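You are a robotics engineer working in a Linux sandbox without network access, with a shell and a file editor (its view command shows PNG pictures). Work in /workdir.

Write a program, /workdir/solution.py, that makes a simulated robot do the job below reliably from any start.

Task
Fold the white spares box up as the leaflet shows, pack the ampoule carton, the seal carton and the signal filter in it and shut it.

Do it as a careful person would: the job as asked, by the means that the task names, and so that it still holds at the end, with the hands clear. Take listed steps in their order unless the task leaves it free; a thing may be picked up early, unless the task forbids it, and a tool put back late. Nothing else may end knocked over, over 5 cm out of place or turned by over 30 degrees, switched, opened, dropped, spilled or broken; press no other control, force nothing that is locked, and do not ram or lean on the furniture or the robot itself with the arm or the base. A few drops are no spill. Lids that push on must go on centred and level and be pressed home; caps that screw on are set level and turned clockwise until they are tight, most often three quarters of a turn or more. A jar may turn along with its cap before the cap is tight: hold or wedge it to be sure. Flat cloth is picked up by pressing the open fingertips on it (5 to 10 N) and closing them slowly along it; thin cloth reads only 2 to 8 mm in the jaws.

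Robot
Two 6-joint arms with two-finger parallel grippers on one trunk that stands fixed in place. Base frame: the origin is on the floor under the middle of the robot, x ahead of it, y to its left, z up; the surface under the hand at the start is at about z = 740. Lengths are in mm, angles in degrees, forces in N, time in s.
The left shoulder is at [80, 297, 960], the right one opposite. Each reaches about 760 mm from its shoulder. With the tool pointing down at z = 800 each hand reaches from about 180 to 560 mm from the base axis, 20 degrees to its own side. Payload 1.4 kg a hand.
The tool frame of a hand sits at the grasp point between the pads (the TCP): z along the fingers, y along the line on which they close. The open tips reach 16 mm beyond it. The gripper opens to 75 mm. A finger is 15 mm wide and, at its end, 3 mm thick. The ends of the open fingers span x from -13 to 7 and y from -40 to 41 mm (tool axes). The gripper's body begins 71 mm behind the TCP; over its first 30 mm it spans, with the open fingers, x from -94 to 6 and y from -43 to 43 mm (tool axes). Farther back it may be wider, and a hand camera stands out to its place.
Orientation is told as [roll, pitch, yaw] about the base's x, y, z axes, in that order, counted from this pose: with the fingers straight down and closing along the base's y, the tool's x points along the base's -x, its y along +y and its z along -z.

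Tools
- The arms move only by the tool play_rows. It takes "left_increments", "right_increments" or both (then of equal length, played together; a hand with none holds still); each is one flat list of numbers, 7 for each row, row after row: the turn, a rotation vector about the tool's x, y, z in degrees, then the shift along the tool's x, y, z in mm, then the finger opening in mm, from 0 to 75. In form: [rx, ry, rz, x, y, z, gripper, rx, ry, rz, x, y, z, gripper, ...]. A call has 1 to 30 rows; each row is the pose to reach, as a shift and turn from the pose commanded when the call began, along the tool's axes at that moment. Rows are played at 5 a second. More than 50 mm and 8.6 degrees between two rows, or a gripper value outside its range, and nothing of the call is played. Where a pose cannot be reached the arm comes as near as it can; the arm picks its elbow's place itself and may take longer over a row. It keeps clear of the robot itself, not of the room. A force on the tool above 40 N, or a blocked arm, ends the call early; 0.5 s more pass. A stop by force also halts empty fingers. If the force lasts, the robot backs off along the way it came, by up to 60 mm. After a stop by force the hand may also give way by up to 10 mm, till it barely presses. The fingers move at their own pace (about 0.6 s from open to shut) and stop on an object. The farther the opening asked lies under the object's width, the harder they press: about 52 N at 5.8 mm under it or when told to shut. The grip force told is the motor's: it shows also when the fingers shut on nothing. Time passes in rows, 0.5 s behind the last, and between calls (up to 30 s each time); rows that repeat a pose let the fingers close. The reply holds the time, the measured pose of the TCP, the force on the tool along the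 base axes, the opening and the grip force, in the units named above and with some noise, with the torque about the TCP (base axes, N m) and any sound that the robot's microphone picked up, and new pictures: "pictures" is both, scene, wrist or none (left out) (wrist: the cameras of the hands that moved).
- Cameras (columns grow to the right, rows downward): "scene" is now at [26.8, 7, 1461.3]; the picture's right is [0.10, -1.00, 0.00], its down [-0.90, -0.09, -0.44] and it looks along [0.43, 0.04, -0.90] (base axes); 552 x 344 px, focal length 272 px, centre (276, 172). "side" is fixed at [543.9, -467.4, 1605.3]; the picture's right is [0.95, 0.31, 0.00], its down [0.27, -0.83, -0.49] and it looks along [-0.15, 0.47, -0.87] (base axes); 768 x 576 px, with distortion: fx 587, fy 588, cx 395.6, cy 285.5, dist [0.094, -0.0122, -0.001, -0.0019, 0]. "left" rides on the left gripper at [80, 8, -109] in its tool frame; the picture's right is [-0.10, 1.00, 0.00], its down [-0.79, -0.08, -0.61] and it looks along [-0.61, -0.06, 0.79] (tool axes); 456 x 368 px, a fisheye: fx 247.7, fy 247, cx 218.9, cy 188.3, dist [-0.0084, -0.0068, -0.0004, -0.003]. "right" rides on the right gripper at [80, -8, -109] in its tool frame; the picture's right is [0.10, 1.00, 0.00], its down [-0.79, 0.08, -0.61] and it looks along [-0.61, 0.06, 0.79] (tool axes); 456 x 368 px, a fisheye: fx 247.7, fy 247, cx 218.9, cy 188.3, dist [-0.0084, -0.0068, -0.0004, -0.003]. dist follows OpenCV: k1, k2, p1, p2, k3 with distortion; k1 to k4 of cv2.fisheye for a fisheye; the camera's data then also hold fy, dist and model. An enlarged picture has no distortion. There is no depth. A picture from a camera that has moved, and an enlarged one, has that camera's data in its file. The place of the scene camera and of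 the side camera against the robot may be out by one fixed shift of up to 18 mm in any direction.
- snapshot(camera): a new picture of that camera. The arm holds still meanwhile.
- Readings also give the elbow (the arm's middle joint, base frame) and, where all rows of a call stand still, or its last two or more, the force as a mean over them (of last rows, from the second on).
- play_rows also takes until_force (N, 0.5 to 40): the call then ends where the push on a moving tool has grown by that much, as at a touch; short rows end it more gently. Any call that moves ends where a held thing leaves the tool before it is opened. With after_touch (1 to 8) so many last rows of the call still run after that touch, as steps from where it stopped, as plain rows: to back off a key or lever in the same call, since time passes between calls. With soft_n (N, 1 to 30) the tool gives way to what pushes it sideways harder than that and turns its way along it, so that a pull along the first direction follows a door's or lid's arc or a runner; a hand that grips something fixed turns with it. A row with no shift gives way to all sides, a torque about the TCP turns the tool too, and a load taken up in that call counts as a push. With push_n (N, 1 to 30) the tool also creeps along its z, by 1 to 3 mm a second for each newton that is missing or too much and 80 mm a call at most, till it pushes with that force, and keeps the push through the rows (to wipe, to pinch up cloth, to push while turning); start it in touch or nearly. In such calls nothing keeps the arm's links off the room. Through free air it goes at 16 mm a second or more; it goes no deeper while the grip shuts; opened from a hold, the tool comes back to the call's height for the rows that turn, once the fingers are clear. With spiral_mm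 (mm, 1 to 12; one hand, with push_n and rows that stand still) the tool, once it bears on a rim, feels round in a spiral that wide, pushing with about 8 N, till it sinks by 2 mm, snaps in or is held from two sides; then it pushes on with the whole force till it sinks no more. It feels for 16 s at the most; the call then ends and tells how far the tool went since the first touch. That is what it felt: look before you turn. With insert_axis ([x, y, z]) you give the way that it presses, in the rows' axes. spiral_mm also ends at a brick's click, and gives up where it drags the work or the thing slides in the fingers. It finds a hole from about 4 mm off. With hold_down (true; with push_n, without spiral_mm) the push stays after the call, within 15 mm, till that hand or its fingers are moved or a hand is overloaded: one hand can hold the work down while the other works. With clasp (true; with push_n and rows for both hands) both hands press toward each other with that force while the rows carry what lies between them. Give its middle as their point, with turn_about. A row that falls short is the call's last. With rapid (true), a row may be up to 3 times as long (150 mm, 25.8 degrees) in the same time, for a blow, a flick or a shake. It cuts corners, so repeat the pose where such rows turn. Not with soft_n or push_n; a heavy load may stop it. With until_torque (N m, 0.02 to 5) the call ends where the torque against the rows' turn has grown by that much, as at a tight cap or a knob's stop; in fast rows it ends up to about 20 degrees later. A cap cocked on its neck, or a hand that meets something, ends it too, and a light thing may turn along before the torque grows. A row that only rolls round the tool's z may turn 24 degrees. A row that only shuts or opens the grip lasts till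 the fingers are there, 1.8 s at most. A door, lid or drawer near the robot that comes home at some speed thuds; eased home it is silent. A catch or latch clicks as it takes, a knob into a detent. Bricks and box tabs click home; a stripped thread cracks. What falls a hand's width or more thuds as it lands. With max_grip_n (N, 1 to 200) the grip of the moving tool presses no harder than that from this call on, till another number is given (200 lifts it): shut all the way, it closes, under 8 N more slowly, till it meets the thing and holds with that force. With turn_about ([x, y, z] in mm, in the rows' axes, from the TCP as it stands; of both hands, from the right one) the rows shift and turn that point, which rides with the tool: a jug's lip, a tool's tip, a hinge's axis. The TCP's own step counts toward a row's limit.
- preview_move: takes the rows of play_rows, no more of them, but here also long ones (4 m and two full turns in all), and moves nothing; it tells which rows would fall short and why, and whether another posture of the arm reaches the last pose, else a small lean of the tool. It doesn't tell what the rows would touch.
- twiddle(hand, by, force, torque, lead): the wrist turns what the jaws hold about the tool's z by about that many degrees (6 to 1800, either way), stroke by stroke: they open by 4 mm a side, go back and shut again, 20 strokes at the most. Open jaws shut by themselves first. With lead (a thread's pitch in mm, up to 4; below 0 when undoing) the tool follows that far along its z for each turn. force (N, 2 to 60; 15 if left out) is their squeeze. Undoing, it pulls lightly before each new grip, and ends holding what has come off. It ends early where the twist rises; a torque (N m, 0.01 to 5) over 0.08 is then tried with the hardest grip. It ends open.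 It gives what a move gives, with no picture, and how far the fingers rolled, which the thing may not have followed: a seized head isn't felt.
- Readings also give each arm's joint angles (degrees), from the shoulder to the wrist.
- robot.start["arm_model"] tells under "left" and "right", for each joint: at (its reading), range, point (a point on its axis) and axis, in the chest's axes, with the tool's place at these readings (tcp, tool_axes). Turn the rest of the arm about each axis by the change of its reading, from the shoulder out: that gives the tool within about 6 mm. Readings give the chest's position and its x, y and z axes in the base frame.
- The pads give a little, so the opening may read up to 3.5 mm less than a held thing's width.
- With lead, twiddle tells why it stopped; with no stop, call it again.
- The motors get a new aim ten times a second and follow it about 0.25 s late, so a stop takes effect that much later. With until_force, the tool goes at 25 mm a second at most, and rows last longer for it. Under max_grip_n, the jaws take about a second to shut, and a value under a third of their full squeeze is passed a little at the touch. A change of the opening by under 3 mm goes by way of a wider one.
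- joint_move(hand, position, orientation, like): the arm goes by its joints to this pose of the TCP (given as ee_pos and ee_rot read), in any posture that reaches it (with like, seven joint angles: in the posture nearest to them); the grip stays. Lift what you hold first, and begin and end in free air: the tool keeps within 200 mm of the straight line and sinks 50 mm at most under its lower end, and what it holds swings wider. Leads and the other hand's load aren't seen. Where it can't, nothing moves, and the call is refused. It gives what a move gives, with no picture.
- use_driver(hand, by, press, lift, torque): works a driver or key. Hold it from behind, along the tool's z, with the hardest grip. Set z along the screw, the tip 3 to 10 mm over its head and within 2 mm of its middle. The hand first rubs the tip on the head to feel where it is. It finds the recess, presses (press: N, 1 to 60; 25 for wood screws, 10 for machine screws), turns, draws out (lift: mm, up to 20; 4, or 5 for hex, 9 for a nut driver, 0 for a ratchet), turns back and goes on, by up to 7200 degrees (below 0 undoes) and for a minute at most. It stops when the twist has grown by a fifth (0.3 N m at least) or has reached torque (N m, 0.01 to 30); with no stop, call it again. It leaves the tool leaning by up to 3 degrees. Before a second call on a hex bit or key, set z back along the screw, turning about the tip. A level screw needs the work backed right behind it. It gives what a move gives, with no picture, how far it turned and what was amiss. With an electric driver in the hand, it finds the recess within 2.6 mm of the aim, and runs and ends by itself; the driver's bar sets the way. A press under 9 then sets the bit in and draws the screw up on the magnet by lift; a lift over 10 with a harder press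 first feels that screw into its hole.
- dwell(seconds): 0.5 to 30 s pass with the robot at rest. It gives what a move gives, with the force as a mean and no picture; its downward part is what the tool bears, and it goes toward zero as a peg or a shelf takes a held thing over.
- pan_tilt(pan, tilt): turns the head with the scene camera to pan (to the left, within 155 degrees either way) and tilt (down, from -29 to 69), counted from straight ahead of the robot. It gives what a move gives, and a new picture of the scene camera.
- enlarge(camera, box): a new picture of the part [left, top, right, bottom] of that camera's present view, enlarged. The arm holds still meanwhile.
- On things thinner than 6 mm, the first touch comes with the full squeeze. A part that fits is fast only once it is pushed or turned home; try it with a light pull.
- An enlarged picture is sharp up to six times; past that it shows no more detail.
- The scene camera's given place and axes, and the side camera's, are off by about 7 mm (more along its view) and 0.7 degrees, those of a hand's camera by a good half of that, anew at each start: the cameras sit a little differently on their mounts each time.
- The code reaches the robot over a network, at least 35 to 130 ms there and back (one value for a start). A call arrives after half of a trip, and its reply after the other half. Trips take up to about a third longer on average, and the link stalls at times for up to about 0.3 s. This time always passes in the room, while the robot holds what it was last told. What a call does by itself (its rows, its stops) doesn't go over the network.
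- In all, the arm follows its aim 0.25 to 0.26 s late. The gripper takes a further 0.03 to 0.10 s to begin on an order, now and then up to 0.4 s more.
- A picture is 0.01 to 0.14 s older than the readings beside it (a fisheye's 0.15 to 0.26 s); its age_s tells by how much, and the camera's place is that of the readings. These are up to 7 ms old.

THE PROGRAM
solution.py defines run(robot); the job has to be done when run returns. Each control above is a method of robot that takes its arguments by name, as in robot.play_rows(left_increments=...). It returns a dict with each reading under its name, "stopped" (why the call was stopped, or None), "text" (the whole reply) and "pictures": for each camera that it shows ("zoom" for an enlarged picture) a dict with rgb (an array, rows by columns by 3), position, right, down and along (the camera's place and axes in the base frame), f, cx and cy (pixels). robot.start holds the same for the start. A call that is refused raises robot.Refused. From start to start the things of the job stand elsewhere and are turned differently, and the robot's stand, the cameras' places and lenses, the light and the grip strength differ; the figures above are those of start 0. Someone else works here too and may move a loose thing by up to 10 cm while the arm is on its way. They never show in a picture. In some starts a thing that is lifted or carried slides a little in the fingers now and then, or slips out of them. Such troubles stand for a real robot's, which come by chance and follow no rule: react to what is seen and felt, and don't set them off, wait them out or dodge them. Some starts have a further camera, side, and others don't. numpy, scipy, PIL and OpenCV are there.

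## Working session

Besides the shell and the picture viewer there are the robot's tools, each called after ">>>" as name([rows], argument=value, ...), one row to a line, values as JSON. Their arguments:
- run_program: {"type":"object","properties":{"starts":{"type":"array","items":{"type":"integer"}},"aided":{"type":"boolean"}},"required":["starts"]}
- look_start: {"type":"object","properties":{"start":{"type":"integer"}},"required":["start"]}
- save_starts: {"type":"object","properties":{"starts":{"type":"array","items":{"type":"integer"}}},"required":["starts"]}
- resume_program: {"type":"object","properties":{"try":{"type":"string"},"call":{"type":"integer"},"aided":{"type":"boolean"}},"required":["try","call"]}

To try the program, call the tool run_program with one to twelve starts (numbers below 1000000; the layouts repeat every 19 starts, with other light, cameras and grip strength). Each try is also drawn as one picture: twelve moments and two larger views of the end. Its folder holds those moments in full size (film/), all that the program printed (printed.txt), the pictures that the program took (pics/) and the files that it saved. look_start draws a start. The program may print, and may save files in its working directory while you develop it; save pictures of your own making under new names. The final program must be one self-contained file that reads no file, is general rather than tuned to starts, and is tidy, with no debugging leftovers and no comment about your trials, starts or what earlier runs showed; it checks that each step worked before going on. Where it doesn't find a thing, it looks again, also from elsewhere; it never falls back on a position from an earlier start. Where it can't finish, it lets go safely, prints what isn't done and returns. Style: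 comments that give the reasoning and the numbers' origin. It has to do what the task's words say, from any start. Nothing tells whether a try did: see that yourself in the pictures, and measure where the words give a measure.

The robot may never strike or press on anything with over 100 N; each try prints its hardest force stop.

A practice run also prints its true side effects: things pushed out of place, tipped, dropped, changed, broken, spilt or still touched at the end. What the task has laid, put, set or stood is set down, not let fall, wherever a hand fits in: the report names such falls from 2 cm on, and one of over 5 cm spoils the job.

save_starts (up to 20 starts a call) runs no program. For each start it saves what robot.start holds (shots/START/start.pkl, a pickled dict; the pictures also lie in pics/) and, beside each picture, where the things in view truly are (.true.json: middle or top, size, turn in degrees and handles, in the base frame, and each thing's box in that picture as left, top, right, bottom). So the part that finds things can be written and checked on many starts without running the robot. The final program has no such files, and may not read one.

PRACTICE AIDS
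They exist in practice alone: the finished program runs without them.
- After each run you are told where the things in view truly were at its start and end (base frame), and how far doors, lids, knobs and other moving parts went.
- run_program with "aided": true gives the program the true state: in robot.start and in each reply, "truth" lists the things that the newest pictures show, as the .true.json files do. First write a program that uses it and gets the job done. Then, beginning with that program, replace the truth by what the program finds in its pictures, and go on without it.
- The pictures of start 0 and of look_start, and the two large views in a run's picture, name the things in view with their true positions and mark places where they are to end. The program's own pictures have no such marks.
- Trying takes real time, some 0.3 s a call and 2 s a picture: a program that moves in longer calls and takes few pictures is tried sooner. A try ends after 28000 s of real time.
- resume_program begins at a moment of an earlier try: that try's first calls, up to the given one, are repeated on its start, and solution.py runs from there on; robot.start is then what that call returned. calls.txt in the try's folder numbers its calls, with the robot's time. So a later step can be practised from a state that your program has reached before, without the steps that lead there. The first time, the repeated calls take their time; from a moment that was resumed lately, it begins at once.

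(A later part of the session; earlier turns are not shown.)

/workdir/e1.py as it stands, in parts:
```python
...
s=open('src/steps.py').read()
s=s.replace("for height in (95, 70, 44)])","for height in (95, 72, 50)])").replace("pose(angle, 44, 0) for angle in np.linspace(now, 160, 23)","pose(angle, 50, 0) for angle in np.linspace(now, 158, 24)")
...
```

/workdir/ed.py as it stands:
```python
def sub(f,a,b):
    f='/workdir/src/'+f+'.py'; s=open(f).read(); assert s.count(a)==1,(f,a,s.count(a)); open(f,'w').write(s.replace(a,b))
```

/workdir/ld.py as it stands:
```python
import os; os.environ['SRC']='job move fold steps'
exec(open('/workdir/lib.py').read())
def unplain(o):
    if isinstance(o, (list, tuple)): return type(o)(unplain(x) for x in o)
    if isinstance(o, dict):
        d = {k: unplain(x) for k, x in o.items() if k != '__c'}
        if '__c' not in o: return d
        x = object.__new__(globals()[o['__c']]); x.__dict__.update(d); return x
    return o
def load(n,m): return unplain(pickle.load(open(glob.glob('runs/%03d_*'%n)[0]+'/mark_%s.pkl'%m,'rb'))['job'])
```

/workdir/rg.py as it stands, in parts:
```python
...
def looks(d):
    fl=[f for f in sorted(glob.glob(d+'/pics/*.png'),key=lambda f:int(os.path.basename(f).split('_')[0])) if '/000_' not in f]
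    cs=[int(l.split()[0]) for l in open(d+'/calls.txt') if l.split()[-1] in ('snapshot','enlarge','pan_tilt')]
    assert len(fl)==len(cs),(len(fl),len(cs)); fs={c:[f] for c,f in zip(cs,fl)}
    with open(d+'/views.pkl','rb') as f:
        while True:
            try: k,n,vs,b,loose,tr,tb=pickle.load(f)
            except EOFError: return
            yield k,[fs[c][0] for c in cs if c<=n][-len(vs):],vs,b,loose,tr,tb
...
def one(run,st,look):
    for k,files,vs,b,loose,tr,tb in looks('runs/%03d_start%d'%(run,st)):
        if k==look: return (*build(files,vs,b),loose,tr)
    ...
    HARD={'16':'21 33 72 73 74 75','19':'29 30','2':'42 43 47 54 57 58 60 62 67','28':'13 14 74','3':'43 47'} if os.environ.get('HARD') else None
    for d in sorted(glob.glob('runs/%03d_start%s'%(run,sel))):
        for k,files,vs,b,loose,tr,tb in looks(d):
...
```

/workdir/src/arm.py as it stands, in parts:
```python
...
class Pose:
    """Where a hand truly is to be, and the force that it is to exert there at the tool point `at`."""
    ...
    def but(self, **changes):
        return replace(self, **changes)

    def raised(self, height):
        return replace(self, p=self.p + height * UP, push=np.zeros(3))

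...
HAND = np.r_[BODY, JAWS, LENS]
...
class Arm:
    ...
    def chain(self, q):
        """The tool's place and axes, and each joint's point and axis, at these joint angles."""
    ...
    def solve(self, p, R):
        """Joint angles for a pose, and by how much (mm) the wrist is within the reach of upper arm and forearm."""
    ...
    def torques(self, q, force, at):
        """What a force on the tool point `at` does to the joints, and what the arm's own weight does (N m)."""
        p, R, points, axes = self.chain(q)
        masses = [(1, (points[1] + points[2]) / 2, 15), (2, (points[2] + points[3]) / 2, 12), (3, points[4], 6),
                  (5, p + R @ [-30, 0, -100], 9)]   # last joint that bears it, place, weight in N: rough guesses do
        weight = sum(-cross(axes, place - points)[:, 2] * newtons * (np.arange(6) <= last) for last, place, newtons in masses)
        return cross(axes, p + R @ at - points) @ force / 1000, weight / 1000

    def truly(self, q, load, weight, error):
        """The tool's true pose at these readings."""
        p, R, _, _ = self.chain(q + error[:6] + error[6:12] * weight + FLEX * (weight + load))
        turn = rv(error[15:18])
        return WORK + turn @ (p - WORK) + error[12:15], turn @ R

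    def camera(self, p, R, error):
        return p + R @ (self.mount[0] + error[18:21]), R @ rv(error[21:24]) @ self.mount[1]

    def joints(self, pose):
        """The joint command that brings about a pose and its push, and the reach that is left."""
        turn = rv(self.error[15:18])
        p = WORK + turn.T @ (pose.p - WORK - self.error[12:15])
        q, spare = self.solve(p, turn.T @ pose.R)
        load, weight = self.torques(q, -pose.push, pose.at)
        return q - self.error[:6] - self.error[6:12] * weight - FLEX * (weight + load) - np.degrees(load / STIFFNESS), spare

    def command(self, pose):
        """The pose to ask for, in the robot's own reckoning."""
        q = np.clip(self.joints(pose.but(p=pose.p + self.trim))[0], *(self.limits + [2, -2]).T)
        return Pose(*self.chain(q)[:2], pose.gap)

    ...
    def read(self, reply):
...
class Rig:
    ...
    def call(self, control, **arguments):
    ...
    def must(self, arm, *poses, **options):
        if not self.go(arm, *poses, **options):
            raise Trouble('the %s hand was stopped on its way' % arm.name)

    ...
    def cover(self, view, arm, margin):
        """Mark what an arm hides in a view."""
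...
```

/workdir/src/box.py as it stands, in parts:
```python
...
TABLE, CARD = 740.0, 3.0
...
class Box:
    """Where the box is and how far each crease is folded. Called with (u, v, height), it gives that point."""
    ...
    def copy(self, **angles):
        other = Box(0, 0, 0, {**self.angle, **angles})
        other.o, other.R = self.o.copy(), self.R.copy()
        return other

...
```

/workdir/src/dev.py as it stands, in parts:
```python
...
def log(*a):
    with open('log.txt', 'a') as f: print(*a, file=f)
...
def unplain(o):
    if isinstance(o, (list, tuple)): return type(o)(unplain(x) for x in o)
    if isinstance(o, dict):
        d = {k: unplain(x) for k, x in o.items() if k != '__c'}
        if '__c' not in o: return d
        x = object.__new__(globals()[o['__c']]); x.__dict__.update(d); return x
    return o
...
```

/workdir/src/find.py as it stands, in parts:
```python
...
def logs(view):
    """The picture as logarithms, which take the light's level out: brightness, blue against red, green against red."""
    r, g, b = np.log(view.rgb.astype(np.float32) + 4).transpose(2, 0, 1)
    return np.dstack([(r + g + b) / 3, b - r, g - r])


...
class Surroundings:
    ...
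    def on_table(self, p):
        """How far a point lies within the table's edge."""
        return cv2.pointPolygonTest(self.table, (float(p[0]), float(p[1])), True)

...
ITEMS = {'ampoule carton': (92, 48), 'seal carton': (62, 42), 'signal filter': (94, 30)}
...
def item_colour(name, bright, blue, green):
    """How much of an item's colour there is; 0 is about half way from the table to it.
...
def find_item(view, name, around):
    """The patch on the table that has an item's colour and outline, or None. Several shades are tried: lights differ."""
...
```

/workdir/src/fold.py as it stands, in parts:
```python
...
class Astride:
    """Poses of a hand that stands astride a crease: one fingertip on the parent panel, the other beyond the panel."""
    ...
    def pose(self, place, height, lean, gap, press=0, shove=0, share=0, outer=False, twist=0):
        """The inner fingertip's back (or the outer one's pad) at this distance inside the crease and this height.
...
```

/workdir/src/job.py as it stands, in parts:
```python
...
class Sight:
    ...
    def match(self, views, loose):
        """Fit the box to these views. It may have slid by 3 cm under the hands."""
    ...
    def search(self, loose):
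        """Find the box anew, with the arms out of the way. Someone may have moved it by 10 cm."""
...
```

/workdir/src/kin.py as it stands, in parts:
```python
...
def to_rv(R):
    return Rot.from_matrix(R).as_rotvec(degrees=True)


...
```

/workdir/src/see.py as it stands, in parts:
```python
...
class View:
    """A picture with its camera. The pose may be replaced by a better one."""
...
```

View /workdir/pics/a.png

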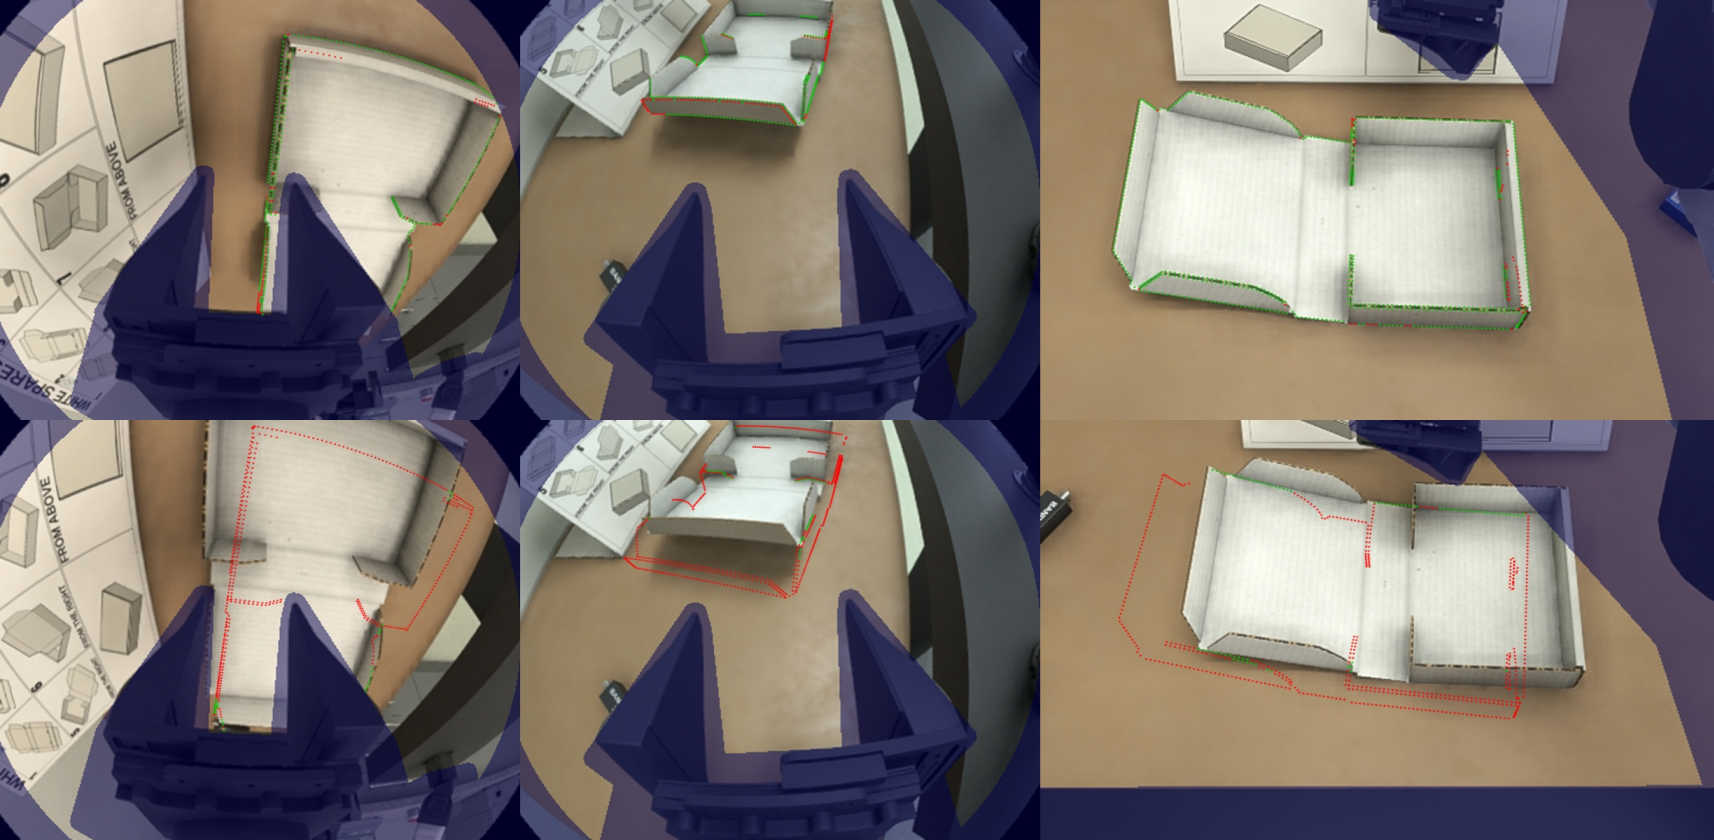

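```bash
cd /workdir && cat > t.py <<'E'
import sys; __name__='x'; exec(open('rg.py').read())
for lk in (57,59,62):
    views,box,loose,tr=one(57,15,lk); print(lk,[v.p-[0,0,740] for v in views[:2]])
def ld(st,m): return unplain(pickle.load(open('runs/057_start%d/mark_%s.pkl'%(st,m),'rb'))['job'])
for st in (2,3,13,15,16,17,19,28):
    j=ld(st,'raise_sides'); L=open('runs/057_start%d/log.txt'%st).read().split('\n'); opt=None; out=[]
    for i,l in enumerate(L):
        if l.startswith('crease '): opt=l.split()
        m=re.match(r'  look\d+ .*?\[ *([-\d.]+) +([-\d.]+) .*?y([-\d.]+)',l)
        if m and opt and (' land ' in L[i+1] or 'out of reach' in L[i+1]):
            box=Box(*map(float,m.groups())); arm=j.rig.arms[opt[2]=='right']; a=Astride(box,opt[1],int(opt[3]),int(opt[4])); pose=a.pose(20,CARD,-2.5,75,26,0,0.4)
            q,_=arm.joints(pose); p,R=arm.chain(q)[:2]; pts=p+HAND@R.T; pl=np.maximum(pts[:,0]-165,pts[:,2]-840); foot=np.linalg.norm(pts[:,:2]-arm.points[0,:2],axis=1).min()-70
            if pl.min()<25 or 'out of' in L[i+1]: out.append('%d %s plat %.0f pt %s foot %.0f p %s x-axis %s %s'%(st,opt[1:5],pl.min(),HAND[pl.argmin()],foot,p.round(),R[:,0].round(2),L[i+1][-32:] if 'out of' in L[i+1] else 'ok'))
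    print('\n'.join(out[::2] if st!=2 else out))
E
OMP_NUM_THREADS=1 python3 t.py | cut -c1-200; grep -h " roll \| fold " runs/057_start*/log.txt | sed 's/.*lag //' | cut -d' ' -f1 | sort -n | tail -12 | xargs
```

```text
57 [array([310.67, 348.32, 179.16]), array([ 171.01, -526.2 ,  303.21])]
59 [array([ 511.34, -220.3 ,  242.83]), array([282.  , 367.88, 290.25])]
62 [array([ 512.7 , -220.22,  246.41]), array([280.83, 398.45, 291.13])]
2 ['side-', 'right', '-55', '1'] plat 4 pt [  6. -57. -20.] foot 50 p [ 221. -242.  733.] x-axis [-0.3   0.95 -0.08] ok
2 ['side-', 'right', '-55', '1'] plat 1 pt [  6. -57. -20.] foot 47 p [ 218. -242.  733.] x-axis [-0.3   0.95 -0.08] hort by 10.0 mm and 2.0 degrees)
2 ['side-', 'right', '-55', '1'] plat -13 pt [  6. -57. -20.] foot 34 p [ 204. -245.  736.] x-axis [-0.26  0.96 -0.08] short by 6.0 mm and 1.0 degrees)
2 ['side-', 'right', '-55', '1'] plat -17 pt [  6. -57. -20.] foot 32 p [ 201. -244.  736.] x-axis [-0.26  0.96 -0.09] hort by 13.0 mm and 3.0 degrees)
2 ['side-', 'right', '-35', '1'] plat -2 pt [  6. -57. -20.] foot 51 p [ 215. -230.  733.] x-axis [-0.3   0.95 -0.09] hort by 18.0 mm and 4.0 degrees)
2 ['side-', 'right', '-35', '1'] plat -1 pt [  6. -57. -20.] foot 51 p [ 216. -231.  733.] x-axis [-0.3   0.95 -0.09] hort by 16.0 mm and 3.0 degrees)
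2 ['side-', 'right', '-35', '1'] plat -0 pt [  6. -57. -20.] foot 52 p [ 217. -231.  733.] x-axis [-0.3   0.95 -0.09] hort by 15.0 mm and 3.0 degrees)
2 ['side-', 'right', '-35', '1'] plat -1 pt [  6. -57. -20.] foot 52 p [ 216. -230.  733.] x-axis [-0.3   0.95 -0.09] hort by 16.0 mm and 3.0 degrees)
2 ['side-', 'left', '55', '1'] plat 1 pt [  6. -57. -20.] foot 142 p [220.  61. 717.] x-axis [-0.08  0.99  0.11] ok
2 ['side-', 'left', '55', '1'] plat 1 pt [  6. -57. -20.] foot 142 p [220.  61. 716.] x-axis [-0.08  0.99  0.11] short by 9.0 mm and 2.0 degrees)
2 ['side-', 'left', '35', '1'] plat 4 pt [  6. -57. -20.] foot 158 p [223.  43. 712.] x-axis [-0.08  0.99  0.12] ok
2 ['side-', 'left', '35', '1'] plat 15 pt [  6. -57. -20.] foot 161 p [234.  45. 711.] x-axis [-0.16  0.98  0.13] ok
2 ['side-', 'left', '35', '1'] plat 17 pt [  6. -57. -20.] foot 162 p [236.  45. 711.] x-axis [-0.18  0.97  0.13] ok
2 ['side-', 'left', '35', '1'] plat 18 pt [  6. -57. -20.] foot 162 p [237.  46. 711.] x-axis [-0.18  0.97  0.13] ok
2 ['side-', 'left', '35', '1'] plat 19 pt [  6. -57. -20.] foot 163 p [238.  46. 711.] x-axis [-0.18  0.98  0.13] ok
2 ['side-', 'left', '35', '1'] plat 21 pt [  6. -57. -20.] foot 162 p [239.  48. 711.] x-axis [-0.17  0.98  0.13] ok
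2 ['side-', 'left', '35', '1'] plat 22 pt [  6. -57. -20.] foot 162 p [240.  49. 711.] x-axis [-0.16  0.98  0.13] ok
2 ['side-', 'left', '35', '1'] plat 22 pt [  6. -57. -20.] foot 162 p [241.  51. 711.] x-axis [-0.16  0.98  0.13] ok
2 ['side-', 'left', '35', '1'] plat 22 pt [  6. -57. -20.] foot 161 p [240.  52. 712.] x-axis [-0.15  0.98  0.12] ok
2 ['side-', 'left', '35', '1'] plat 23 pt [  6. -57. -20.] foot 161 p [241.  53. 711.] x-axis [-0.14  0.98  0.12] ok
2 ['side-', 'right', '-55', '1'] plat 4 pt [  6. -57. -20.] foot 58 p [ 221. -218.  730.] x-axis [-0.25  0.96 -0.11] ok
2 ['wing-', 'left', '-15', '1'] plat 11 pt [-70. -57. -20.] foot 116 p [231. 132. 725.] x-axis [0.04 1.   0.04] ok
2 ['wing-', 'left', '-15', '1'] plat 8 pt [-70. -57. -20.] foot 116 p [229. 129. 725.] x-axis [0.05 1.   0.04] ok
2 ['wing-', 'left', '-15', '1'] plat 8 pt [-70. -57. -20.] foot 116 p [228. 130. 725.] x-axis [0.05 1.   0.04] ok
2 ['wing-', 'left', '-15', '1'] plat 8 pt [-70. -57. -20.] foot 116 p [228. 129. 725.] x-axis [0.05 1.   0.04] ok
2 ['wing-', 'left', '-15', '1'] plat 9 pt [-70. -57. -20.] foot 116 p [229. 129. 725.] x-axis [0.04 1.   0.05] ok
2 ['wing-', 'left', '-15', '1'] plat 10 pt [-70. -57. -20.] foot 117 p [230. 129. 725.] x-axis [0.04 1.   0.05] ok
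3 ['side-', 'right', '-55', '1'] plat 2 pt [  6. -63. -71.] foot 62 p [ 226. -199.  732.] x-axis [-0.26  0.96 -0.11] ok
3 ['side-', 'right', '-55', '1'] plat -1 pt [  6. -63. -71.] foot 58 p [ 222. -199.  733.] x-axis [-0.25  0.96 -0.11] hort by 19.0 mm and 4.0 degrees)
3 ['side-', 'right', '-55', '1'] plat 10 pt [  6. -63. -71.] foot 68 p [ 234. -201.  731.] x-axis [-0.24  0.97 -0.11] ok
3 ['side-', 'right', '-55', '1'] plat 16 pt [  6. -63. -71.] foot 77 p [ 240. -202.  730.] x-axis [-0.28  0.95 -0.11] ok
3 ['side-', 'right', '-55', '1'] plat 18 pt [  6. -63. -71.] foot 78 p [ 241. -202.  730.] x-axis [-0.28  0.95 -0.11] ok
13 ['wing-', 'left', '-15', '1'] plat 15 pt [  6. -63. -71.] foot 104 p [235. 139. 729.] x-axis [-0.02  1.    0.01] ok
13 ['wing-', 'left', '-15', '1'] plat 10 pt [  6. -63. -71.] foot 101 p [230. 137. 729.] x-axis [-0.02  1.    0.01] ok
13 ['wing-', 'left', '-15', '1'] plat 15 pt [  6. -63. -71.] foot 103 p [235. 136. 728.] x-axis [-0.04  1.    0.01] ok
15 ['side-', 'right', '55', '-1'] plat 3 pt [  6.  63. -71.] foot 155 p [226. -34. 714.] x-axis [-0.14 -0.99  0.05] ok
15 ['side-', 'right', '55', '-1'] plat 1 pt [  6.  63. -71.] foot 153 p [224. -34. 714.] x-axis [-0.14 -0.99  0.05] ok
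15 ['side-', 'right', '55', '-1'] plat 11 pt [  6.  63. -71.] foot 158 p [233. -33. 713.] x-axis [-0.22 -0.97  0.05] ok
15 ['side-', 'right', '55', '-1'] plat 21 pt [  6.  63. -71.] foot 163 p [243. -36. 712.] x-axis [-0.21 -0.98  0.05] ok
15 ['wing-', 'left', '-15', '1'] plat 18 pt [-94. -63. -71.] foot 117 p [241. 122. 727.] x-axis [0.01 1.   0.  ] ok
15 ['wing-', 'left', '-15', '1'] plat 17 pt [-94. -63. -71.] foot 117 p [240. 121. 727.] x-axis [0.02 1.   0.  ] ok
15 ['wing-', 'left', '-15', '1'] plat 21 pt [-94. -63. -71.] foot 119 p [243. 120. 726.] x-axis [0. 1. 0.] ok
16 ['side-', 'right', '0', '-1'] plat 11 pt [  6.  57. -20.] foot 131 p [230. -89. 718.] x-axis [-0.07 -0.99  0.1 ] ok
16 ['side-', 'right', '0', '-1'] plat 11 pt [  6.  57. -20.] foot 130 p [229. -89. 718.] x-axis [-0.08 -0.99  0.1 ] ok
16 ['side-', 'right', '0', '-1'] plat 13 pt [  6.  57. -20.] foot 132 p [232. -88. 718.] x-axis [-0.09 -0.99  0.1 ] ok
16 ['wing-', 'left', '-15', '1'] plat 9 pt [  6. -63. -71.] foot 100 p [234. 123. 729.] x-axis [-0.07  1.   -0.02] ok
16 ['wing-', 'left', '-15', '1'] plat 9 pt [  6. -63. -71.] foot 101 p [234. 120. 729.] x-axis [-0.07  1.   -0.02] ok
16 ['wing-', 'left', '-15', '1'] plat 16 pt [  6. -63. -71.] foot 107 p [241. 120. 727.] x-axis [-0.07  1.   -0.02] ok
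16 ['flap', 'right', '0', '-1'] plat 8 pt [ 95.  23. -94.] foot 325 p [265.  94. 669.] x-axis [-0.97 -0.21  0.11] ok
16 ['flap', 'right', '0', '-1'] plat 3 pt [ 95.  23. -94.] foot 313 p [260.  82. 673.] x-axis [-0.97 -0.2   0.11] ok
17 ['wing-', 'left', '15', '1'] plat 10 pt [-94. -63. -71.] foot 107 p [239. 127. 733.] x-axis [ 0.04  1.   -0.07] ok
17 ['wing-', 'left', '15', '1'] plat 13 pt [-94. -63. -71.] foot 109 p [241. 123. 732.] x-axis [ 0.02  1.   -0.07] ok
17 ['wing-', 'left', '15', '1'] plat 25 pt [  6. -63. -71.] foot 115 p [251. 123. 730.] x-axis [-0.02  1.   -0.06] ok
19 ['side+', 'left', '35', '1'] plat 23 pt [  6. -57. -20.] foot 96 p [243. 143. 728.] x-axis [-0.18  0.98 -0.04] ok
19 ['side+', 'left', '-35', '1'] plat 24 pt [  6. -63. -71.] foot 129 p [243.  80. 719.] x-axis [-0.22  0.98  0.  ] ok
19 ['wing+', 'right', '-15', '-1'] plat 12 pt [-94.  63. -71.] foot 106 p [ 244. -152.  734.] x-axis [ 0.11 -0.98 -0.14] ok
19 ['wing+', 'right', '-15', '-1'] plat 17 pt [-94.  63. -71.] foot 111 p [ 248. -150.  733.] x-axis [ 0.1  -0.98 -0.14] ok
28 ['wing-', 'left', '-15', '1'] plat 12 pt [-70. -57. -20.] foot 110 p [231. 133. 727.] x-axis [ 0.02  1.   -0.01] ok
28 ['wing-', 'left', '-15', '1'] plat 20 pt [  6. -57. -20.] foot 116 p [238. 130. 725.] x-axis [-0.    1.   -0.01] ok
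128 129 132 132 133 134 135 135 136 136 138 139
```

```bash
cd /workdir && sed -n 139,215p runs/057_start13/log.txt | grep -v "shut\|twist" | cut -c1-125 | head -34; cat > t.py <<'E'
import sys; __name__='x'; exec(open('rg.py').read())
def ld(st,m): return unplain(pickle.load(open('runs/057_start%d/mark_%s.pkl'%(st,m),'rb'))['job'])
for st in (2,3,13,15,16,17,19,28):
    j=ld(st,'raise_sides'); L=open('runs/057_start%d/log.txt'%st).read().split('\n'); opt=None; out=[]
    for i,l in enumerate(L):
        if l.startswith('crease '): opt=l.split()
        m=re.match(r'  look\d+ .*?\[ *([-\d.]+) +([-\d.]+) .*?y([-\d.]+)',l)
        if m: box=Box(*map(float,m.groups()))
        if ' land ' in l: place=float(l.split()[2])
        if opt and opt[1][:4]=='side' and ('blocked' in l or ' roll ' in l or ' fold ' in l):
            arm=j.rig.arms[opt[2]=='right']; a=Astride(box,opt[1],int(opt[3]),int(opt[4]))
            fold=' fold ' in l or ' land ' in L[i-1]
            pose=a.pose(place,CARD,33,5,17.4,3,0.7) if fold else a.pose(place,CARD,29,55,22,5)
            q,_=arm.joints(pose); q0,_=arm.joints(pose.but(push=np.zeros(3))); p,R=arm.chain(q)[:2]; p0,R0=arm.chain(q0)[:2]
            if np.linalg.norm(p-p0)>95 or 'blocked' in l: out.append('%d %s %s lag %.0f ang %.0f dq %s %s'%(st,opt[1:5],'fold' if fold else 'roll',np.linalg.norm(p-p0),np.linalg.norm(to_rv(R@R0.T)),(q-q0).round(),'BLOCKED' if 'blocked' in l else l.split('lag')[1][:4]))
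    print('\n'.join(out[:5]))
E
OMP_NUM_THREADS=1 python3 t.py | cut -c1-200
```

```text
rolled r t721 [-22.  -44.4  30. ] F [-0.2  0.3  3.9] g 38.1 1.4 s-=91 s+=91 fe-=90 fe+=90 be-=92 be+=90 fw=88 top=98 iw=31 | 
    > play_rows stopped in row 3 (right hand): the held thing left the tool; the commanded pose is now the measured one
    > play_rows stopped in row 1 (right hand): the held thing left the tool; the commanded pose is now the measured one
last r t724 [-22.1 -54.6  14.7] F [-3.8 -1.3  4.5] g 32.5 2.0 s-=90 s+=90 fe-=90 fe+=90 be-=92 be+=91 fw=89 top=96 iw=58 | 35
lift r t728 [-16.7 -73.5  17.8] F [1.7 2.  4.2] g 9.3 21.3 s-=88 s+=88 fe-=90 fe+=90 be-=92 be+=98 fw=90 top=70 iw=110 bw=-2 
full r t729 [-18.7 -75.   17.2] F [-1.5 -0.3  3.4] g 8.6 53.1 s-=88 s+=88 fe-=90 fe+=90 be-=92 be+=94 fw=90 top=73 iw=107 | 3
    > play_rows heard: click, click
sunk 14 r t732 [-14.5 -57.2  16.8] F [-1.5 -5.3 12.3] g 9.9 52.9 s-=89 s+=89 fe-=90 fe+=90 be-=92 be+=114 fw=91 top=80 iw=101
  look34 245/276 115/188 363/443 [354.  -53.4  -0.7] y-0.8 fw=90 top=82 iw=98 s-=88 fe-=92 be-=93 s+=89 fe+=90 be+=94   TRUE 
MARK crease_lid 424 742.9
crease wing+ left 0 -1 room 30
  resync right [0.  0.8 4.2]
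  look35 198/240 253/323 441/539 [352.6 -54.5  -0.4] y-0.9 fw=90 top=83 iw=99 s-=88 fe-=92 be-=93 s+=89 fe+=90 be+=94   TRUE 
wing+ land 27.5 t762 [20.   6.4 -4.4] N 12 Fe 7 g 74.6 0.1 lag 108 w+=0 | 353 -46
trouble
  look36 246/323 251/313 441/535 [340.  -65.5  -0.5] y-0.8 fw=90 top=83 iw=99 s-=88 fe-=92 be-=94 s+=88 fe+=90 be+=94   TRUE 
crease wing+ left 0 -1 room 30
  look37 202/242 251/313 436/536 [338.6 -66.2  -0.4] y-0.8 fw=90 top=83 iw=99 s-=88 fe-=92 be-=94 s+=88 fe+=90 be+=94   TRUE 
wing+ land 27.5 t787 [20.9  6.3 -4.3] N 12 Fe 6 g 74.8 0.0 lag 105 w+=0 | 340 -58
trouble
  look38 247/325 258/305 420/513 [327.  -74.   -0.3] y-0.5 fw=90 top=83 iw=99 s-=88 fe-=92 be-=94 s+=88 fe+=90 be+=94 w+=1   
crease wing+ left 0 -1 room 30
  look39 203/244 255/305 414/514 [325.5 -74.1  -0.4] y-0.5 fw=90 top=83 iw=99 s-=88 fe-=93 be-=94 s+=88 fe+=90 be+=94 w+=1   
wing+ land 27.5 t810 [19.8  6.9 -3.9] N 11 Fe 2 g 74.8 0.2 lag 101 w+=0 | 327 -66
trouble
  look40 247/323 260/300 443/503 [317.3 -76.8  -0.4] y0.4 fw=90 top=83 iw=99 s-=88 fe-=93 be-=94 s+=88 fe+=90 be+=94   TRUE s
crease wing+ left 15 -1 room 30
  look41 213/262 267/320 444/504 [316.1 -77.8  -0.2] y0.3 fw=90 top=83 iw=99 s-=88 fe-=93 be-=93 s+=89 fe+=90 be+=94   TRUE s
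wing+ land 27.5 t838 [25.   7.1 -5.2] N 8 Fe 7 g 75.0 0.1 lag 100 w+=0 | 317 -69
trouble
  look42 248/325 272/321 446/504 [317.  -77.4  -0.2] y0.4 fw=90 top=83 iw=99 s-=88 fe-=93 be-=93 s+=89 fe+=90 be+=94 w+=1   T
crease wing+ left 15 -1 room 30
  look43 211/260 271/321 444/504 [315.9 -77.9  -0.1] y0.3 fw=90 top=83 iw=99 s-=88 fe-=93 be-=93 s+=89 fe+=90 be+=94 w+=1   T
wing+ land 27.5 t863 [22.6  7.2 -4.5] N 8 Fe 2 g 74.6 0.0 lag 100 w+=0 | 317 -69
2 ['side+', 'right', '0', '1'] roll lag 108 ang 19 dq [  1.   7.   4.   2. -14.   4.]  104
3 ['side+', 'left', '-55', '-1'] roll lag 117 ang 23 dq [  1.   6.   4.   9. -12.   4.]  110
3 ['side+', 'left', '-55', '-1'] roll lag 118 ang 23 dq [  1.   6.   4.   9. -12.   4.]  112
3 ['side+', 'left', '-55', '-1'] roll lag 117 ang 23 dq [  1.   6.   4.   9. -12.   4.]  108
3 ['side+', 'left', '-55', '-1'] roll lag 116 ang 23 dq [  1.   6.   4.   9. -12.   4.]  109
13 ['side+', 'right', '55', '1'] roll lag 143 ang 26 dq [  1.   7.   5.  11. -11.   4.]  135
13 ['side+', 'right', '35', '1'] fold lag 108 ang 21 dq [  0.   5.   4.   9. -11.   3.]  108
15 ['side+', 'right', '35', '-1'] roll lag 168 ang 31 dq [ 0.  7.  6. 17.  5. -4.] BLOCKED
15 ['side+', 'right', '35', '-1'] roll lag 168 ang 31 dq [ 0.  7.  6. 17.  5. -4.] BLOCKED
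15 ['side+', 'right', '55', '-1'] roll lag 165 ang 30 dq [ 0.  7.  6. 17.  6. -4.] BLOCKED
15 ['side+', 'right', '55', '-1'] roll lag 163 ang 30 dq [ 0.  7.  6. 17.  5. -4.] BLOCKED
15 ['side+', 'right', '55', '-1'] fold lag 135 ang 26 dq [ 0.  5.  4. 16.  3. -3.] BLOCKED
16 ['side+', 'right', '55', '1'] roll lag 145 ang 27 dq [  1.   7.   5.  12. -11.   4.]  136
16 ['side+', 'right', '55', '1'] roll lag 143 ang 26 dq [  1.   7.   5.  12. -11.   4.]  138
16 ['side+', 'right', '55', '1'] fold lag 116 ang 22 dq [  0.   5.   4.  11. -10.   3.] BLOCKED
16 ['side+', 'right', '0', '1'] fold lag 99 ang 20 dq [  0.   5.   3.   8. -12.   3.]  101
17 ['side+', 'right', '35', '1'] roll lag 144 ang 26 dq [  1.   7.   5.  11. -11.   4.]  134
17 ['side+', 'right', '35', '1'] roll lag 146 ang 26 dq [  1.   7.   5.  12. -11.   4.]  135
17 ['side+', 'right', '35', '1'] roll lag 145 ang 26 dq [  1.   7.   5.  12. -11.   4.]  139
17 ['side+', 'right', '35', '1'] fold lag 118 ang 22 dq [ 0.  5.  4. 12. -9.  3.] BLOCKED
17 ['side+', 'right', '55', '1'] fold lag 104 ang 21 dq [  0.   5.   3.  11. -10.   3.]  107
19 ['side-', 'left', '-55', '-1'] roll lag 137 ang 25 dq [  1.   7.   5.  10. -12.   4.]  126
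19 ['side-', 'left', '-55', '-1'] roll lag 138 ang 25 dq [  1.   7.   5.  11. -12.   4.]  129
19 ['side-', 'left', '-55', '-1'] fold lag 111 ang 21 dq [  0.   5.   4.  10. -10.   3.]  111
19 ['side-', 'left', '-55', '-1'] fold lag 105 ang 21 dq [  0.   5.   3.  10. -11.   3.]  106
28 ['side+', 'right', '55', '1'] roll lag 144 ang 26 dq [  1.   7.   5.  12. -11.   4.]  136
28 ['side+', 'right', '55', '1'] roll lag 142 ang 26 dq [  1.   7.   5.  12. -11.   4.]  133
28 ['side+', 'right', '35', '1'] fold lag 107 ang 21 dq [  0.   5.   4.   9. -11.   3.]  107
```

```bash
cd /workdir && python3 - <<'E'
from ed import sub
sub('arm','''            reply = self.call('play_rows', **arguments, **options)
            if reply['stopped'] or 'out of reach' in reply['text']:
                short = max(np.linalg.norm(arm.sent[0] - arm.told[0]) for arm in paths)
                for arm in paths:
                    arm.sent, arm.in_step = arm.told, False
                # Card that only brushes both pads counts as held, and its going stops the call. The rest is then played on.
                slip = re.search(r'row (\\d+).*left the tool', reply['text'])
                if slip and slips < 4:
                    played, slips = int(slip[1]) - 1, slips + 1
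                elif reply['stopped'] or short > 12:
                    for arm in paths:
                        arm.goal = Pose(arm.p, arm.R, arm.goal.gap)
                    return False
            ahead = {arm: rows[played:] for arm, rows in ahead.items()}
''','''            reply = self.call('play_rows', **arguments, **options)
            if reply['stopped'] or 'out of reach' in reply['text']:
                short = max(np.linalg.norm(arm.sent[0] - arm.told[0]) for arm in ahead)
                upset = self.arms if reply['stopped'] else list(ahead)      # a stop also takes the other hand's push away
                for arm in upset:
                    arm.sent, arm.in_step = arm.told, False
                # Card that only brushes both pads counts as held, and its going stops the call. The rest is then played on.
                slip = re.search(r'row (\\d+).*left the tool', reply['text'])
                if slip and slips < 4:
                    played, slips, count = int(slip[1]) - 1, slips + 1, len(rows)
                    ahead = {arm: ahead.get(arm) or [arm.command(arm.goal)] * count for arm in self.arms}
                elif reply['stopped'] or short > 12:
                    for arm in upset:
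                        arm.goal = Pose(arm.p, arm.R, arm.goal.gap)
                    return False
            ahead = {arm: rows[played:] for arm, rows in ahead.items()}
''')
sub('job','''        table = self.around.on_table(pose.p + pose.R @ pose.at) if pose.push[2] < 0 else np.inf
        return min(spare - 10, 3 * slack, platform, foot, leaflet, table)     # a degree of a joint is worth about 3 mm
''','''        room = min(spare - 10, 3 * slack, platform - 6, foot, leaflet)      # a degree of a joint is worth about 3 mm
        if pose.push[2] < 0:    # there must be table under a push, and the wrist counts as blocked from 3 N m on
            room = min(room, self.around.on_table(pose.p + pose.R @ pose.at), 20 * (3 - abs(arm.torques(q, pose.push, pose.at)[0][3])))
        return room
''')
sub('move','''        self.rig.must(arm, pose.raised(0), pose, speed=60)
''','''        self.rig.must(arm, *[pose.but(push=part * pose.push) for part in (0, 0, 0.3, 0.65, 1)], speed=60)
''')
E
grep -n "item signal\|TROUBLE" runs/057_start17/log.txt | cut -c1-130 | head -12;  grep -n "item signal\|TROUBLE" runs/057_start13/log.txt | cut -c1-130 | tail -22; ls runs/057_start17/pics | tail -12;  ls runs/057_start13/pics | tail -42 | xargs
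```

```text
11:  item signal filter [545.7 404.5] 104.0 t122 ('TRUE', [554.0, 396.0, 750.0], -78.0, 0)
295:TROUBLE the seal carton is not where it was put s-=90 s+=90 fe-=90 fe+=90 be-=94 be+=94 fw=90 top=81 iw=98 bw=44 w+=94 | 365 -
298:  item signal filter [545.9 404. ] 104.0 t1205 ('TRUE', [554.0, 396.0, 750.0], -78.0, 0)
299:TROUBLE the signal filter is not where it was fe-=90 be+=94 fw=90 top=81 iw=98 bw=44 lid=8 w-=94 w+=94 fl=57 | 365 -84 741 y-1
301:  item signal filter [545.8 404.2] 104.0 t1216 ('TRUE', [554.0, 396.0, 750.0], -78.0, 0)
302:TROUBLE the signal filter is not where it was fe-=90 be+=94 fw=90 top=81 iw=98 bw=44 lid=8 w-=94 w+=94 fl=57 | 365 -84 741 y-1
304:  item signal filter [545.9 404.2] 104.0 t1228 ('TRUE', [554.0, 396.0, 750.0], -78.0, 0)
305:TROUBLE the signal filter is not where it was fe-=90 be+=94 fw=90 top=81 iw=98 bw=44 lid=8 w-=94 w+=94 fl=57 | 365 -84 741 y-1
307:  item signal filter [545.9 404.2] 104.0 t1239 ('TRUE', [554.0, 396.0, 750.0], -78.0, 0)
308:TROUBLE the signal filter is not where it was fe-=90 be+=94 fw=90 top=81 iw=98 bw=44 lid=8 w-=94 w+=94 fl=57 | 365 -84 741 y-1
310:  item signal filter [545.9 404.2] 104.0 t1250 ('TRUE', [554.0, 396.0, 750.0], -78.0, 0)
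311:TROUBLE the signal filter is not where it was fe-=90 be+=94 fw=90 top=81 iw=98 bw=44 lid=8 w-=94 w+=94 fl=57 | 365 -84 741 y-1
11:  item signal filter [469.6 397.8] 113.0 t130 ('TRUE', [473.0, 407.0, 750.0], 112.0, 0)
26:TROUBLE the left hand was stopped on its way  | 441 20 741 y15 t0
32:TROUBLE the left hand was stopped on its way  | 441 20 741 y15 t0
336:  item signal filter [469.5 397.4] 113.0 t1348 ('TRUE', [473.0, 407.0, 750.0], 112.0, 0)
337:TROUBLE the signal filter is not where it was fe-=90 be+=93 fw=90 top=81 iw=98 bw=39 lid=13 w-=93 w+=90 fl=60 | 377 -71 741 y-
339:  item signal filter [469.5 397.4] 113.0 t1358 ('TRUE', [473.0, 407.0, 750.0], 112.0, 0)
340:TROUBLE the signal filter is not where it was fe-=90 be+=93 fw=90 top=81 iw=98 bw=39 lid=13 w-=93 w+=90 fl=60 | 377 -71 741 y-
342:  item signal filter [469.5 397.5] 113.0 t1368 ('TRUE', [473.0, 407.0, 750.0], 112.0, 0)
343:TROUBLE the signal filter is not where it was fe-=90 be+=93 fw=90 top=81 iw=98 bw=39 lid=13 w-=93 w+=90 fl=60 | 377 -71 741 y-
345:  item signal filter [469.5 397.5] 113.0 t1379 ('TRUE', [473.0, 407.0, 750.0], 112.0, 0)
346:TROUBLE the signal filter is not where it was fe-=90 be+=93 fw=90 top=81 iw=98 bw=39 lid=13 w-=93 w+=90 fl=60 | 377 -71 741 y-
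348:  item signal filter [469.5 397.5] 113.0 t1390 ('TRUE', [473.0, 407.0, 750.0], 112.0, 0)
349:TROUBLE the signal filter is not where it was fe-=90 be+=93 fw=90 top=81 iw=98 bw=39 lid=13 w-=93 w+=90 fl=60 | 377 -71 741 y-
351:  item signal filter [469.5 397.5] 113.0 t1400 ('TRUE', [473.0, 407.0, 750.0], 112.0, 0)
352:TROUBLE the signal filter is not where it was fe-=90 be+=93 fw=90 top=81 iw=98 bw=39 lid=13 w-=93 w+=90 fl=60 | 377 -71 741 y-
354:  item signal filter [469.5 397.5] 113.0 t1411 ('TRUE', [473.0, 407.0, 750.0], 112.0, 0)
355:  item signal filter [470.3 398.2] 104.0 t1415 ('TRUE', [473.0, 407.0, 750.0], 112.0, 0)
358:  item signal filter [382.3 -43.4] 179.0 t1431 ('TRUE', [379.0, -34.0, 753.0], 178.0, 0)
361:  item signal filter [381.8 -42.3] 1.0 t1436 ('TRUE', [379.0, -34.0, 753.0], 178.0, 0)
890_scene.json
890_scene.png
891_zoom.json
891_zoom.png
892_scene.json
892_scene.png
893_zoom.json
893_zoom.png
894_zoom.json
894_zoom.png
895_scene.json
895_scene.png
936_zoom.json 936_zoom.png 937_scene.json 937_scene.png 938_zoom.json 938_zoom.png 941_left.json 941_left.png 949_left.json 949_left.png 951_scene.json 951_scene.png 952_zoom.json 952_zoom.png 953_scene.json 953_scene.png 954_zoom.json 954_zoom.png 955_scene.json 955_scene.png 956_zoom.json 956_zoom.png 959_right.json 959_right.png 960_left.json 960_left.png 961_zoom.json 961_zoom.png 971_right.json 971_right.png 972_left.json 972_left.png 973_zoom.json 973_zoom.png 992_right.json 992_right.png 993_left.json 993_left.png 994_zoom.json 994_zoom.png 999_zoom.json 999_zoom.png
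```

```bash
cd /workdir && python3 - <<'E'
import glob,cv2,numpy as np,os
key=lambda f:int(os.path.basename(f).split('_')[0])
a=sorted(glob.glob('runs/057_start17/pics/*_left.png'),key=key); b=sorted(glob.glob('runs/057_start13/pics/*_left.png'),key=key)
fs=[a[-1],[f for f in b if key(f)<941][-1],[f for f in b if key(f)==941][0]]; print(fs)
cv2.imwrite('pics/a.png',cv2.resize(np.hstack([cv2.imread(f) for f in fs]),None,fx=1.3,fy=1.3,interpolation=cv2.INTER_CUBIC))
E
```

```text
['runs/057_start17/pics/886_left.png', 'runs/057_start13/pics/931_left.png', 'runs/057_start13/pics/941_left.png']
```

View /workdir/pics/a.png

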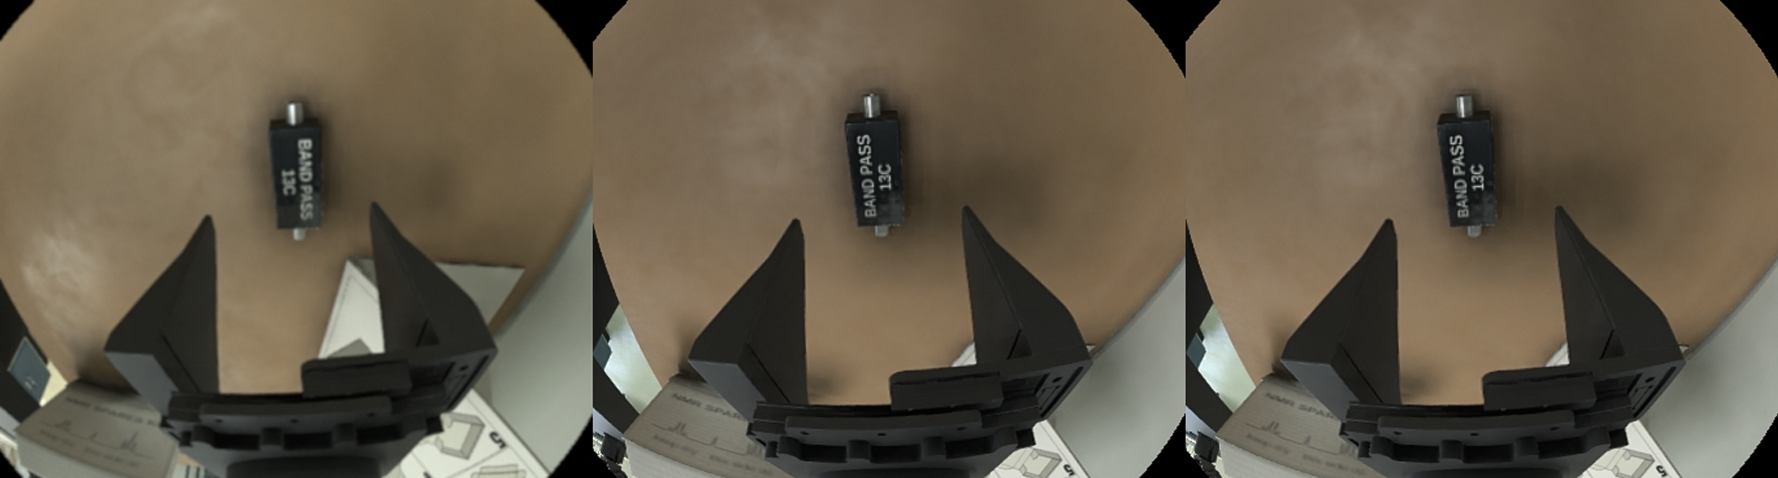

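```bash
cd /workdir && cat lib.py | head -30; cat > ri.py <<'E'
# regression of find_item on the hand cameras' pictures: python3 ri.py RUN
import sys; A=sys.argv[1:]; __name__='x'; exec(open('rg.py').read())
import json
for d in sorted(glob.glob('runs/%03d_start%s'%(int(A[0]),A[1] if len(A)>1 else '*'))):
    j=unplain(pickle.load(open(d+'/mark_raise_sides.pkl','rb'))['job'])
    fl=[f for f in sorted(glob.glob(d+'/pics/*.png'),key=lambda f:int(os.path.basename(f).split('_')[0])) if '/000_' not in f]
    C=[l.split() for l in open(d+'/calls.txt')]; kind={int(c[0]):c[-1] for c in C}; cs=[n for n,k in kind.items() if k in ('snapshot','enlarge','pan_tilt')]
    out=[]; cal=0
    for n,f in zip(cs,fl):
        if not f.endswith(('left.png','right.png')) or kind.get(n-1)!='dwell' or kind.get(n+1)=='snapshot' and not fl[cs.index(n)+1].endswith('scene.png'): continue
        m=json.load(open(f[:-4]+'.json')); m['rgb']=cv2.imread(f)[...,::-1].copy(); v=View(m); arm=j.rig.arms[f.endswith('right.png')]
        R=v.R@arm.mount[1].T; p=v.p-R@arm.mount[0]; arm.q=arm.solve(p,R)[0]; w=arm.torques(arm.q,np.zeros(3),np.zeros(3))[1]; arm.p,arm.R=arm.truly(arm.q,0,w,arm.error); arm.gap=75
        if arm.p[2]>850 or n<85: continue
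        v.p,v.R=arm.camera(arm.p,arm.R,arm.error); j.rig.cover(v,arm,5); got=[]
        for name in ITEMS:
            best=[]; shape=item_shape
            def item_shape(*a):
                r=shape(*a); best.append(r); return r
            it=find_item(v,name,j.around); item_shape=shape
            near=[(m_,i) for m_,i in best if i is not None and np.linalg.norm((i.p-arm.p)[:2])<25]
            if it and np.linalg.norm((it.p-arm.p)[:2])<25: got.append('%s%.1f@%.0f'%(name[:3],min(m_ for m_,i in near),(it.yaw-np.degrees(np.arctan2(arm.R[1,0],arm.R[0,0]))+90)%180-90))
            elif near: got.append('(%s%.1f)'%(name[:3],min(m_ for m_,i in near)))
        out.append('%s:%s'%(os.path.basename(f).split('_')[0],','.join(got) or 'NONE'))
    print(d[14:],' '.join(out))
E
OMP_NUM_THREADS=1 python3 ri.py 57
```

```text
import cv2,pickle,sys,glob,time
import os; os.chdir('/workdir')
for f in ['kin','box','see','arm','find']+os.environ.get('SRC','').split(): exec(compile(open(f'src/{f}.py').read(),f,'exec'))
np.set_printoptions(precision=2,suppress=True,linewidth=200)
def draw(view,box,S=2):
    im=view.rgb[...,::-1].copy(); im[view.hidden>0]=im[view.hidden>0]//2+np.uint8([40,0,0])
    im=cv2.resize(im,None,fx=S,fy=S,interpolation=cv2.INTER_CUBIC)
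    _,_,px,n,_=visible_edges(view,box)
    if len(px):
        ok=steps(view,px,n,1)[1].max(1)>STEP
        for p,o in zip(px,ok): cv2.circle(im,tuple(np.round(((p+.5)*S-.5)*16).astype(int).tolist()),16,(0,200,0) if o else (0,0,255),-1,cv2.LINE_AA,4)
    return im
def sheet(ims,cols,name='pics/a.png'):
    h=max(i.shape[0] for i in ims); w=max(i.shape[1] for i in ims)
    ims=[np.pad(i,((0,h-i.shape[0]),(0,w-i.shape[1]),(0,0))) for i in ims]
    while len(ims)%cols: ims.append(ims[0]*0)
    cv2.imwrite(name,np.vstack([np.hstack(ims[i:i+cols]) for i in range(0,len(ims),cols)]))
13 113:amp1.5@1 123:amp1.1@-1 126:sea2.5@74 135:sea1.7@-4 144:sea1.3@1 853:amp0.7@-3 861:amp1.2@-1 867:sea1.3@-5 875:sea3.7@2 881:(sig5.3) 891:(sig6.1) 901:(sig5.6) 911:(sig6.0) 921:(sig5.8) 931:(sig5.7) 941:sig4.9@-9 949:sig1.3@0
15 112:sea1.2@6 120:sea0.8@-2 124:sea1.5@-0 133:sea1.5@0
16 113:sig2.0@4 122:sig2.2@1 783:amp1.5@-0 791:amp1.4@-1 797:sea1.1@9 804:(sea11.7) 807:sea1.8@-0 815:(sea7.9) 827:sig2.5@4 835:sig1.8@1
17 112:amp1.2@-2 121:amp1.0@-0 125:sea1.4@3 134:sea1.2@-1 782:amp0.9@-3 790:amp1.4@-0 796:sea1.3@-5 804:(sea8.9) 816:(sig5.4) 826:(sig5.1) 836:(sig5.1) 846:(sig5.6) 856:(sig5.4) 866:(sig5.5) 876:(sig5.4) 886:(sig5.3)
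19 113:amp1.1@-2 122:amp0.8@-1 126:sea1.2@4 135:sea1.4@-1 750:amp0.6@-2 758:amp1.1@0 764:sea1.4@-4 772:sea0.9@-2 778:sig1.7@-1 786:sig1.4@-1
2 118:amp1.0@-4 127:amp0.8@-1 130:sea1.3@1 140:sea1.0@-1 972:amp0.8@-2 980:amp0.8@-0 986:sea1.3@-4 994:sea1.1@1 1005:sig4.2@12 1013:sig1.7@1
28 113:amp1.1@-2 123:NONE 778:amp4.6@-4 786:amp0.9@5 792:sea1.4@-6 800:sea0.8@0 806:sig4.2@12 814:sig1.7@0
3 112:sea1.8@-3 122:sea1.6@1 125:amp1.0@-3 135:amp0.7@-2
```

```bash
cd /workdir && python3 - <<'E'
import sys; __name__='x'; exec(open('rg.py').read())
import json
ims=[]
for st,n,name in ((17,816,2),(2,1005,2),(17,804,1),(16,804,1),(16,815,1),(28,123,0),(28,778,0),(13,875,1)):
    name=list(ITEMS)[name]; f=glob.glob('runs/057_start%d/pics/%d_*.png'%(st,n))[0]; m=json.load(open(f[:-4]+'.json')); m['rgb']=cv2.imread(f)[...,::-1].copy(); v=View(m)
    colour=item_colour(name,*cv2.GaussianBlur(logs(v),(0,0),0.8).transpose(2,0,1)); lv=sum((colour>l)*60 for l in (-.12,0,.12,.25)).astype(np.uint8)
    ims.append(np.vstack([v.rgb[30:230,110:330,::-1],np.dstack([lv]*3)[30:230,110:330]]))
cv2.imwrite('pics/a.png',np.hstack(ims))
E
```

```text
(no output)
```

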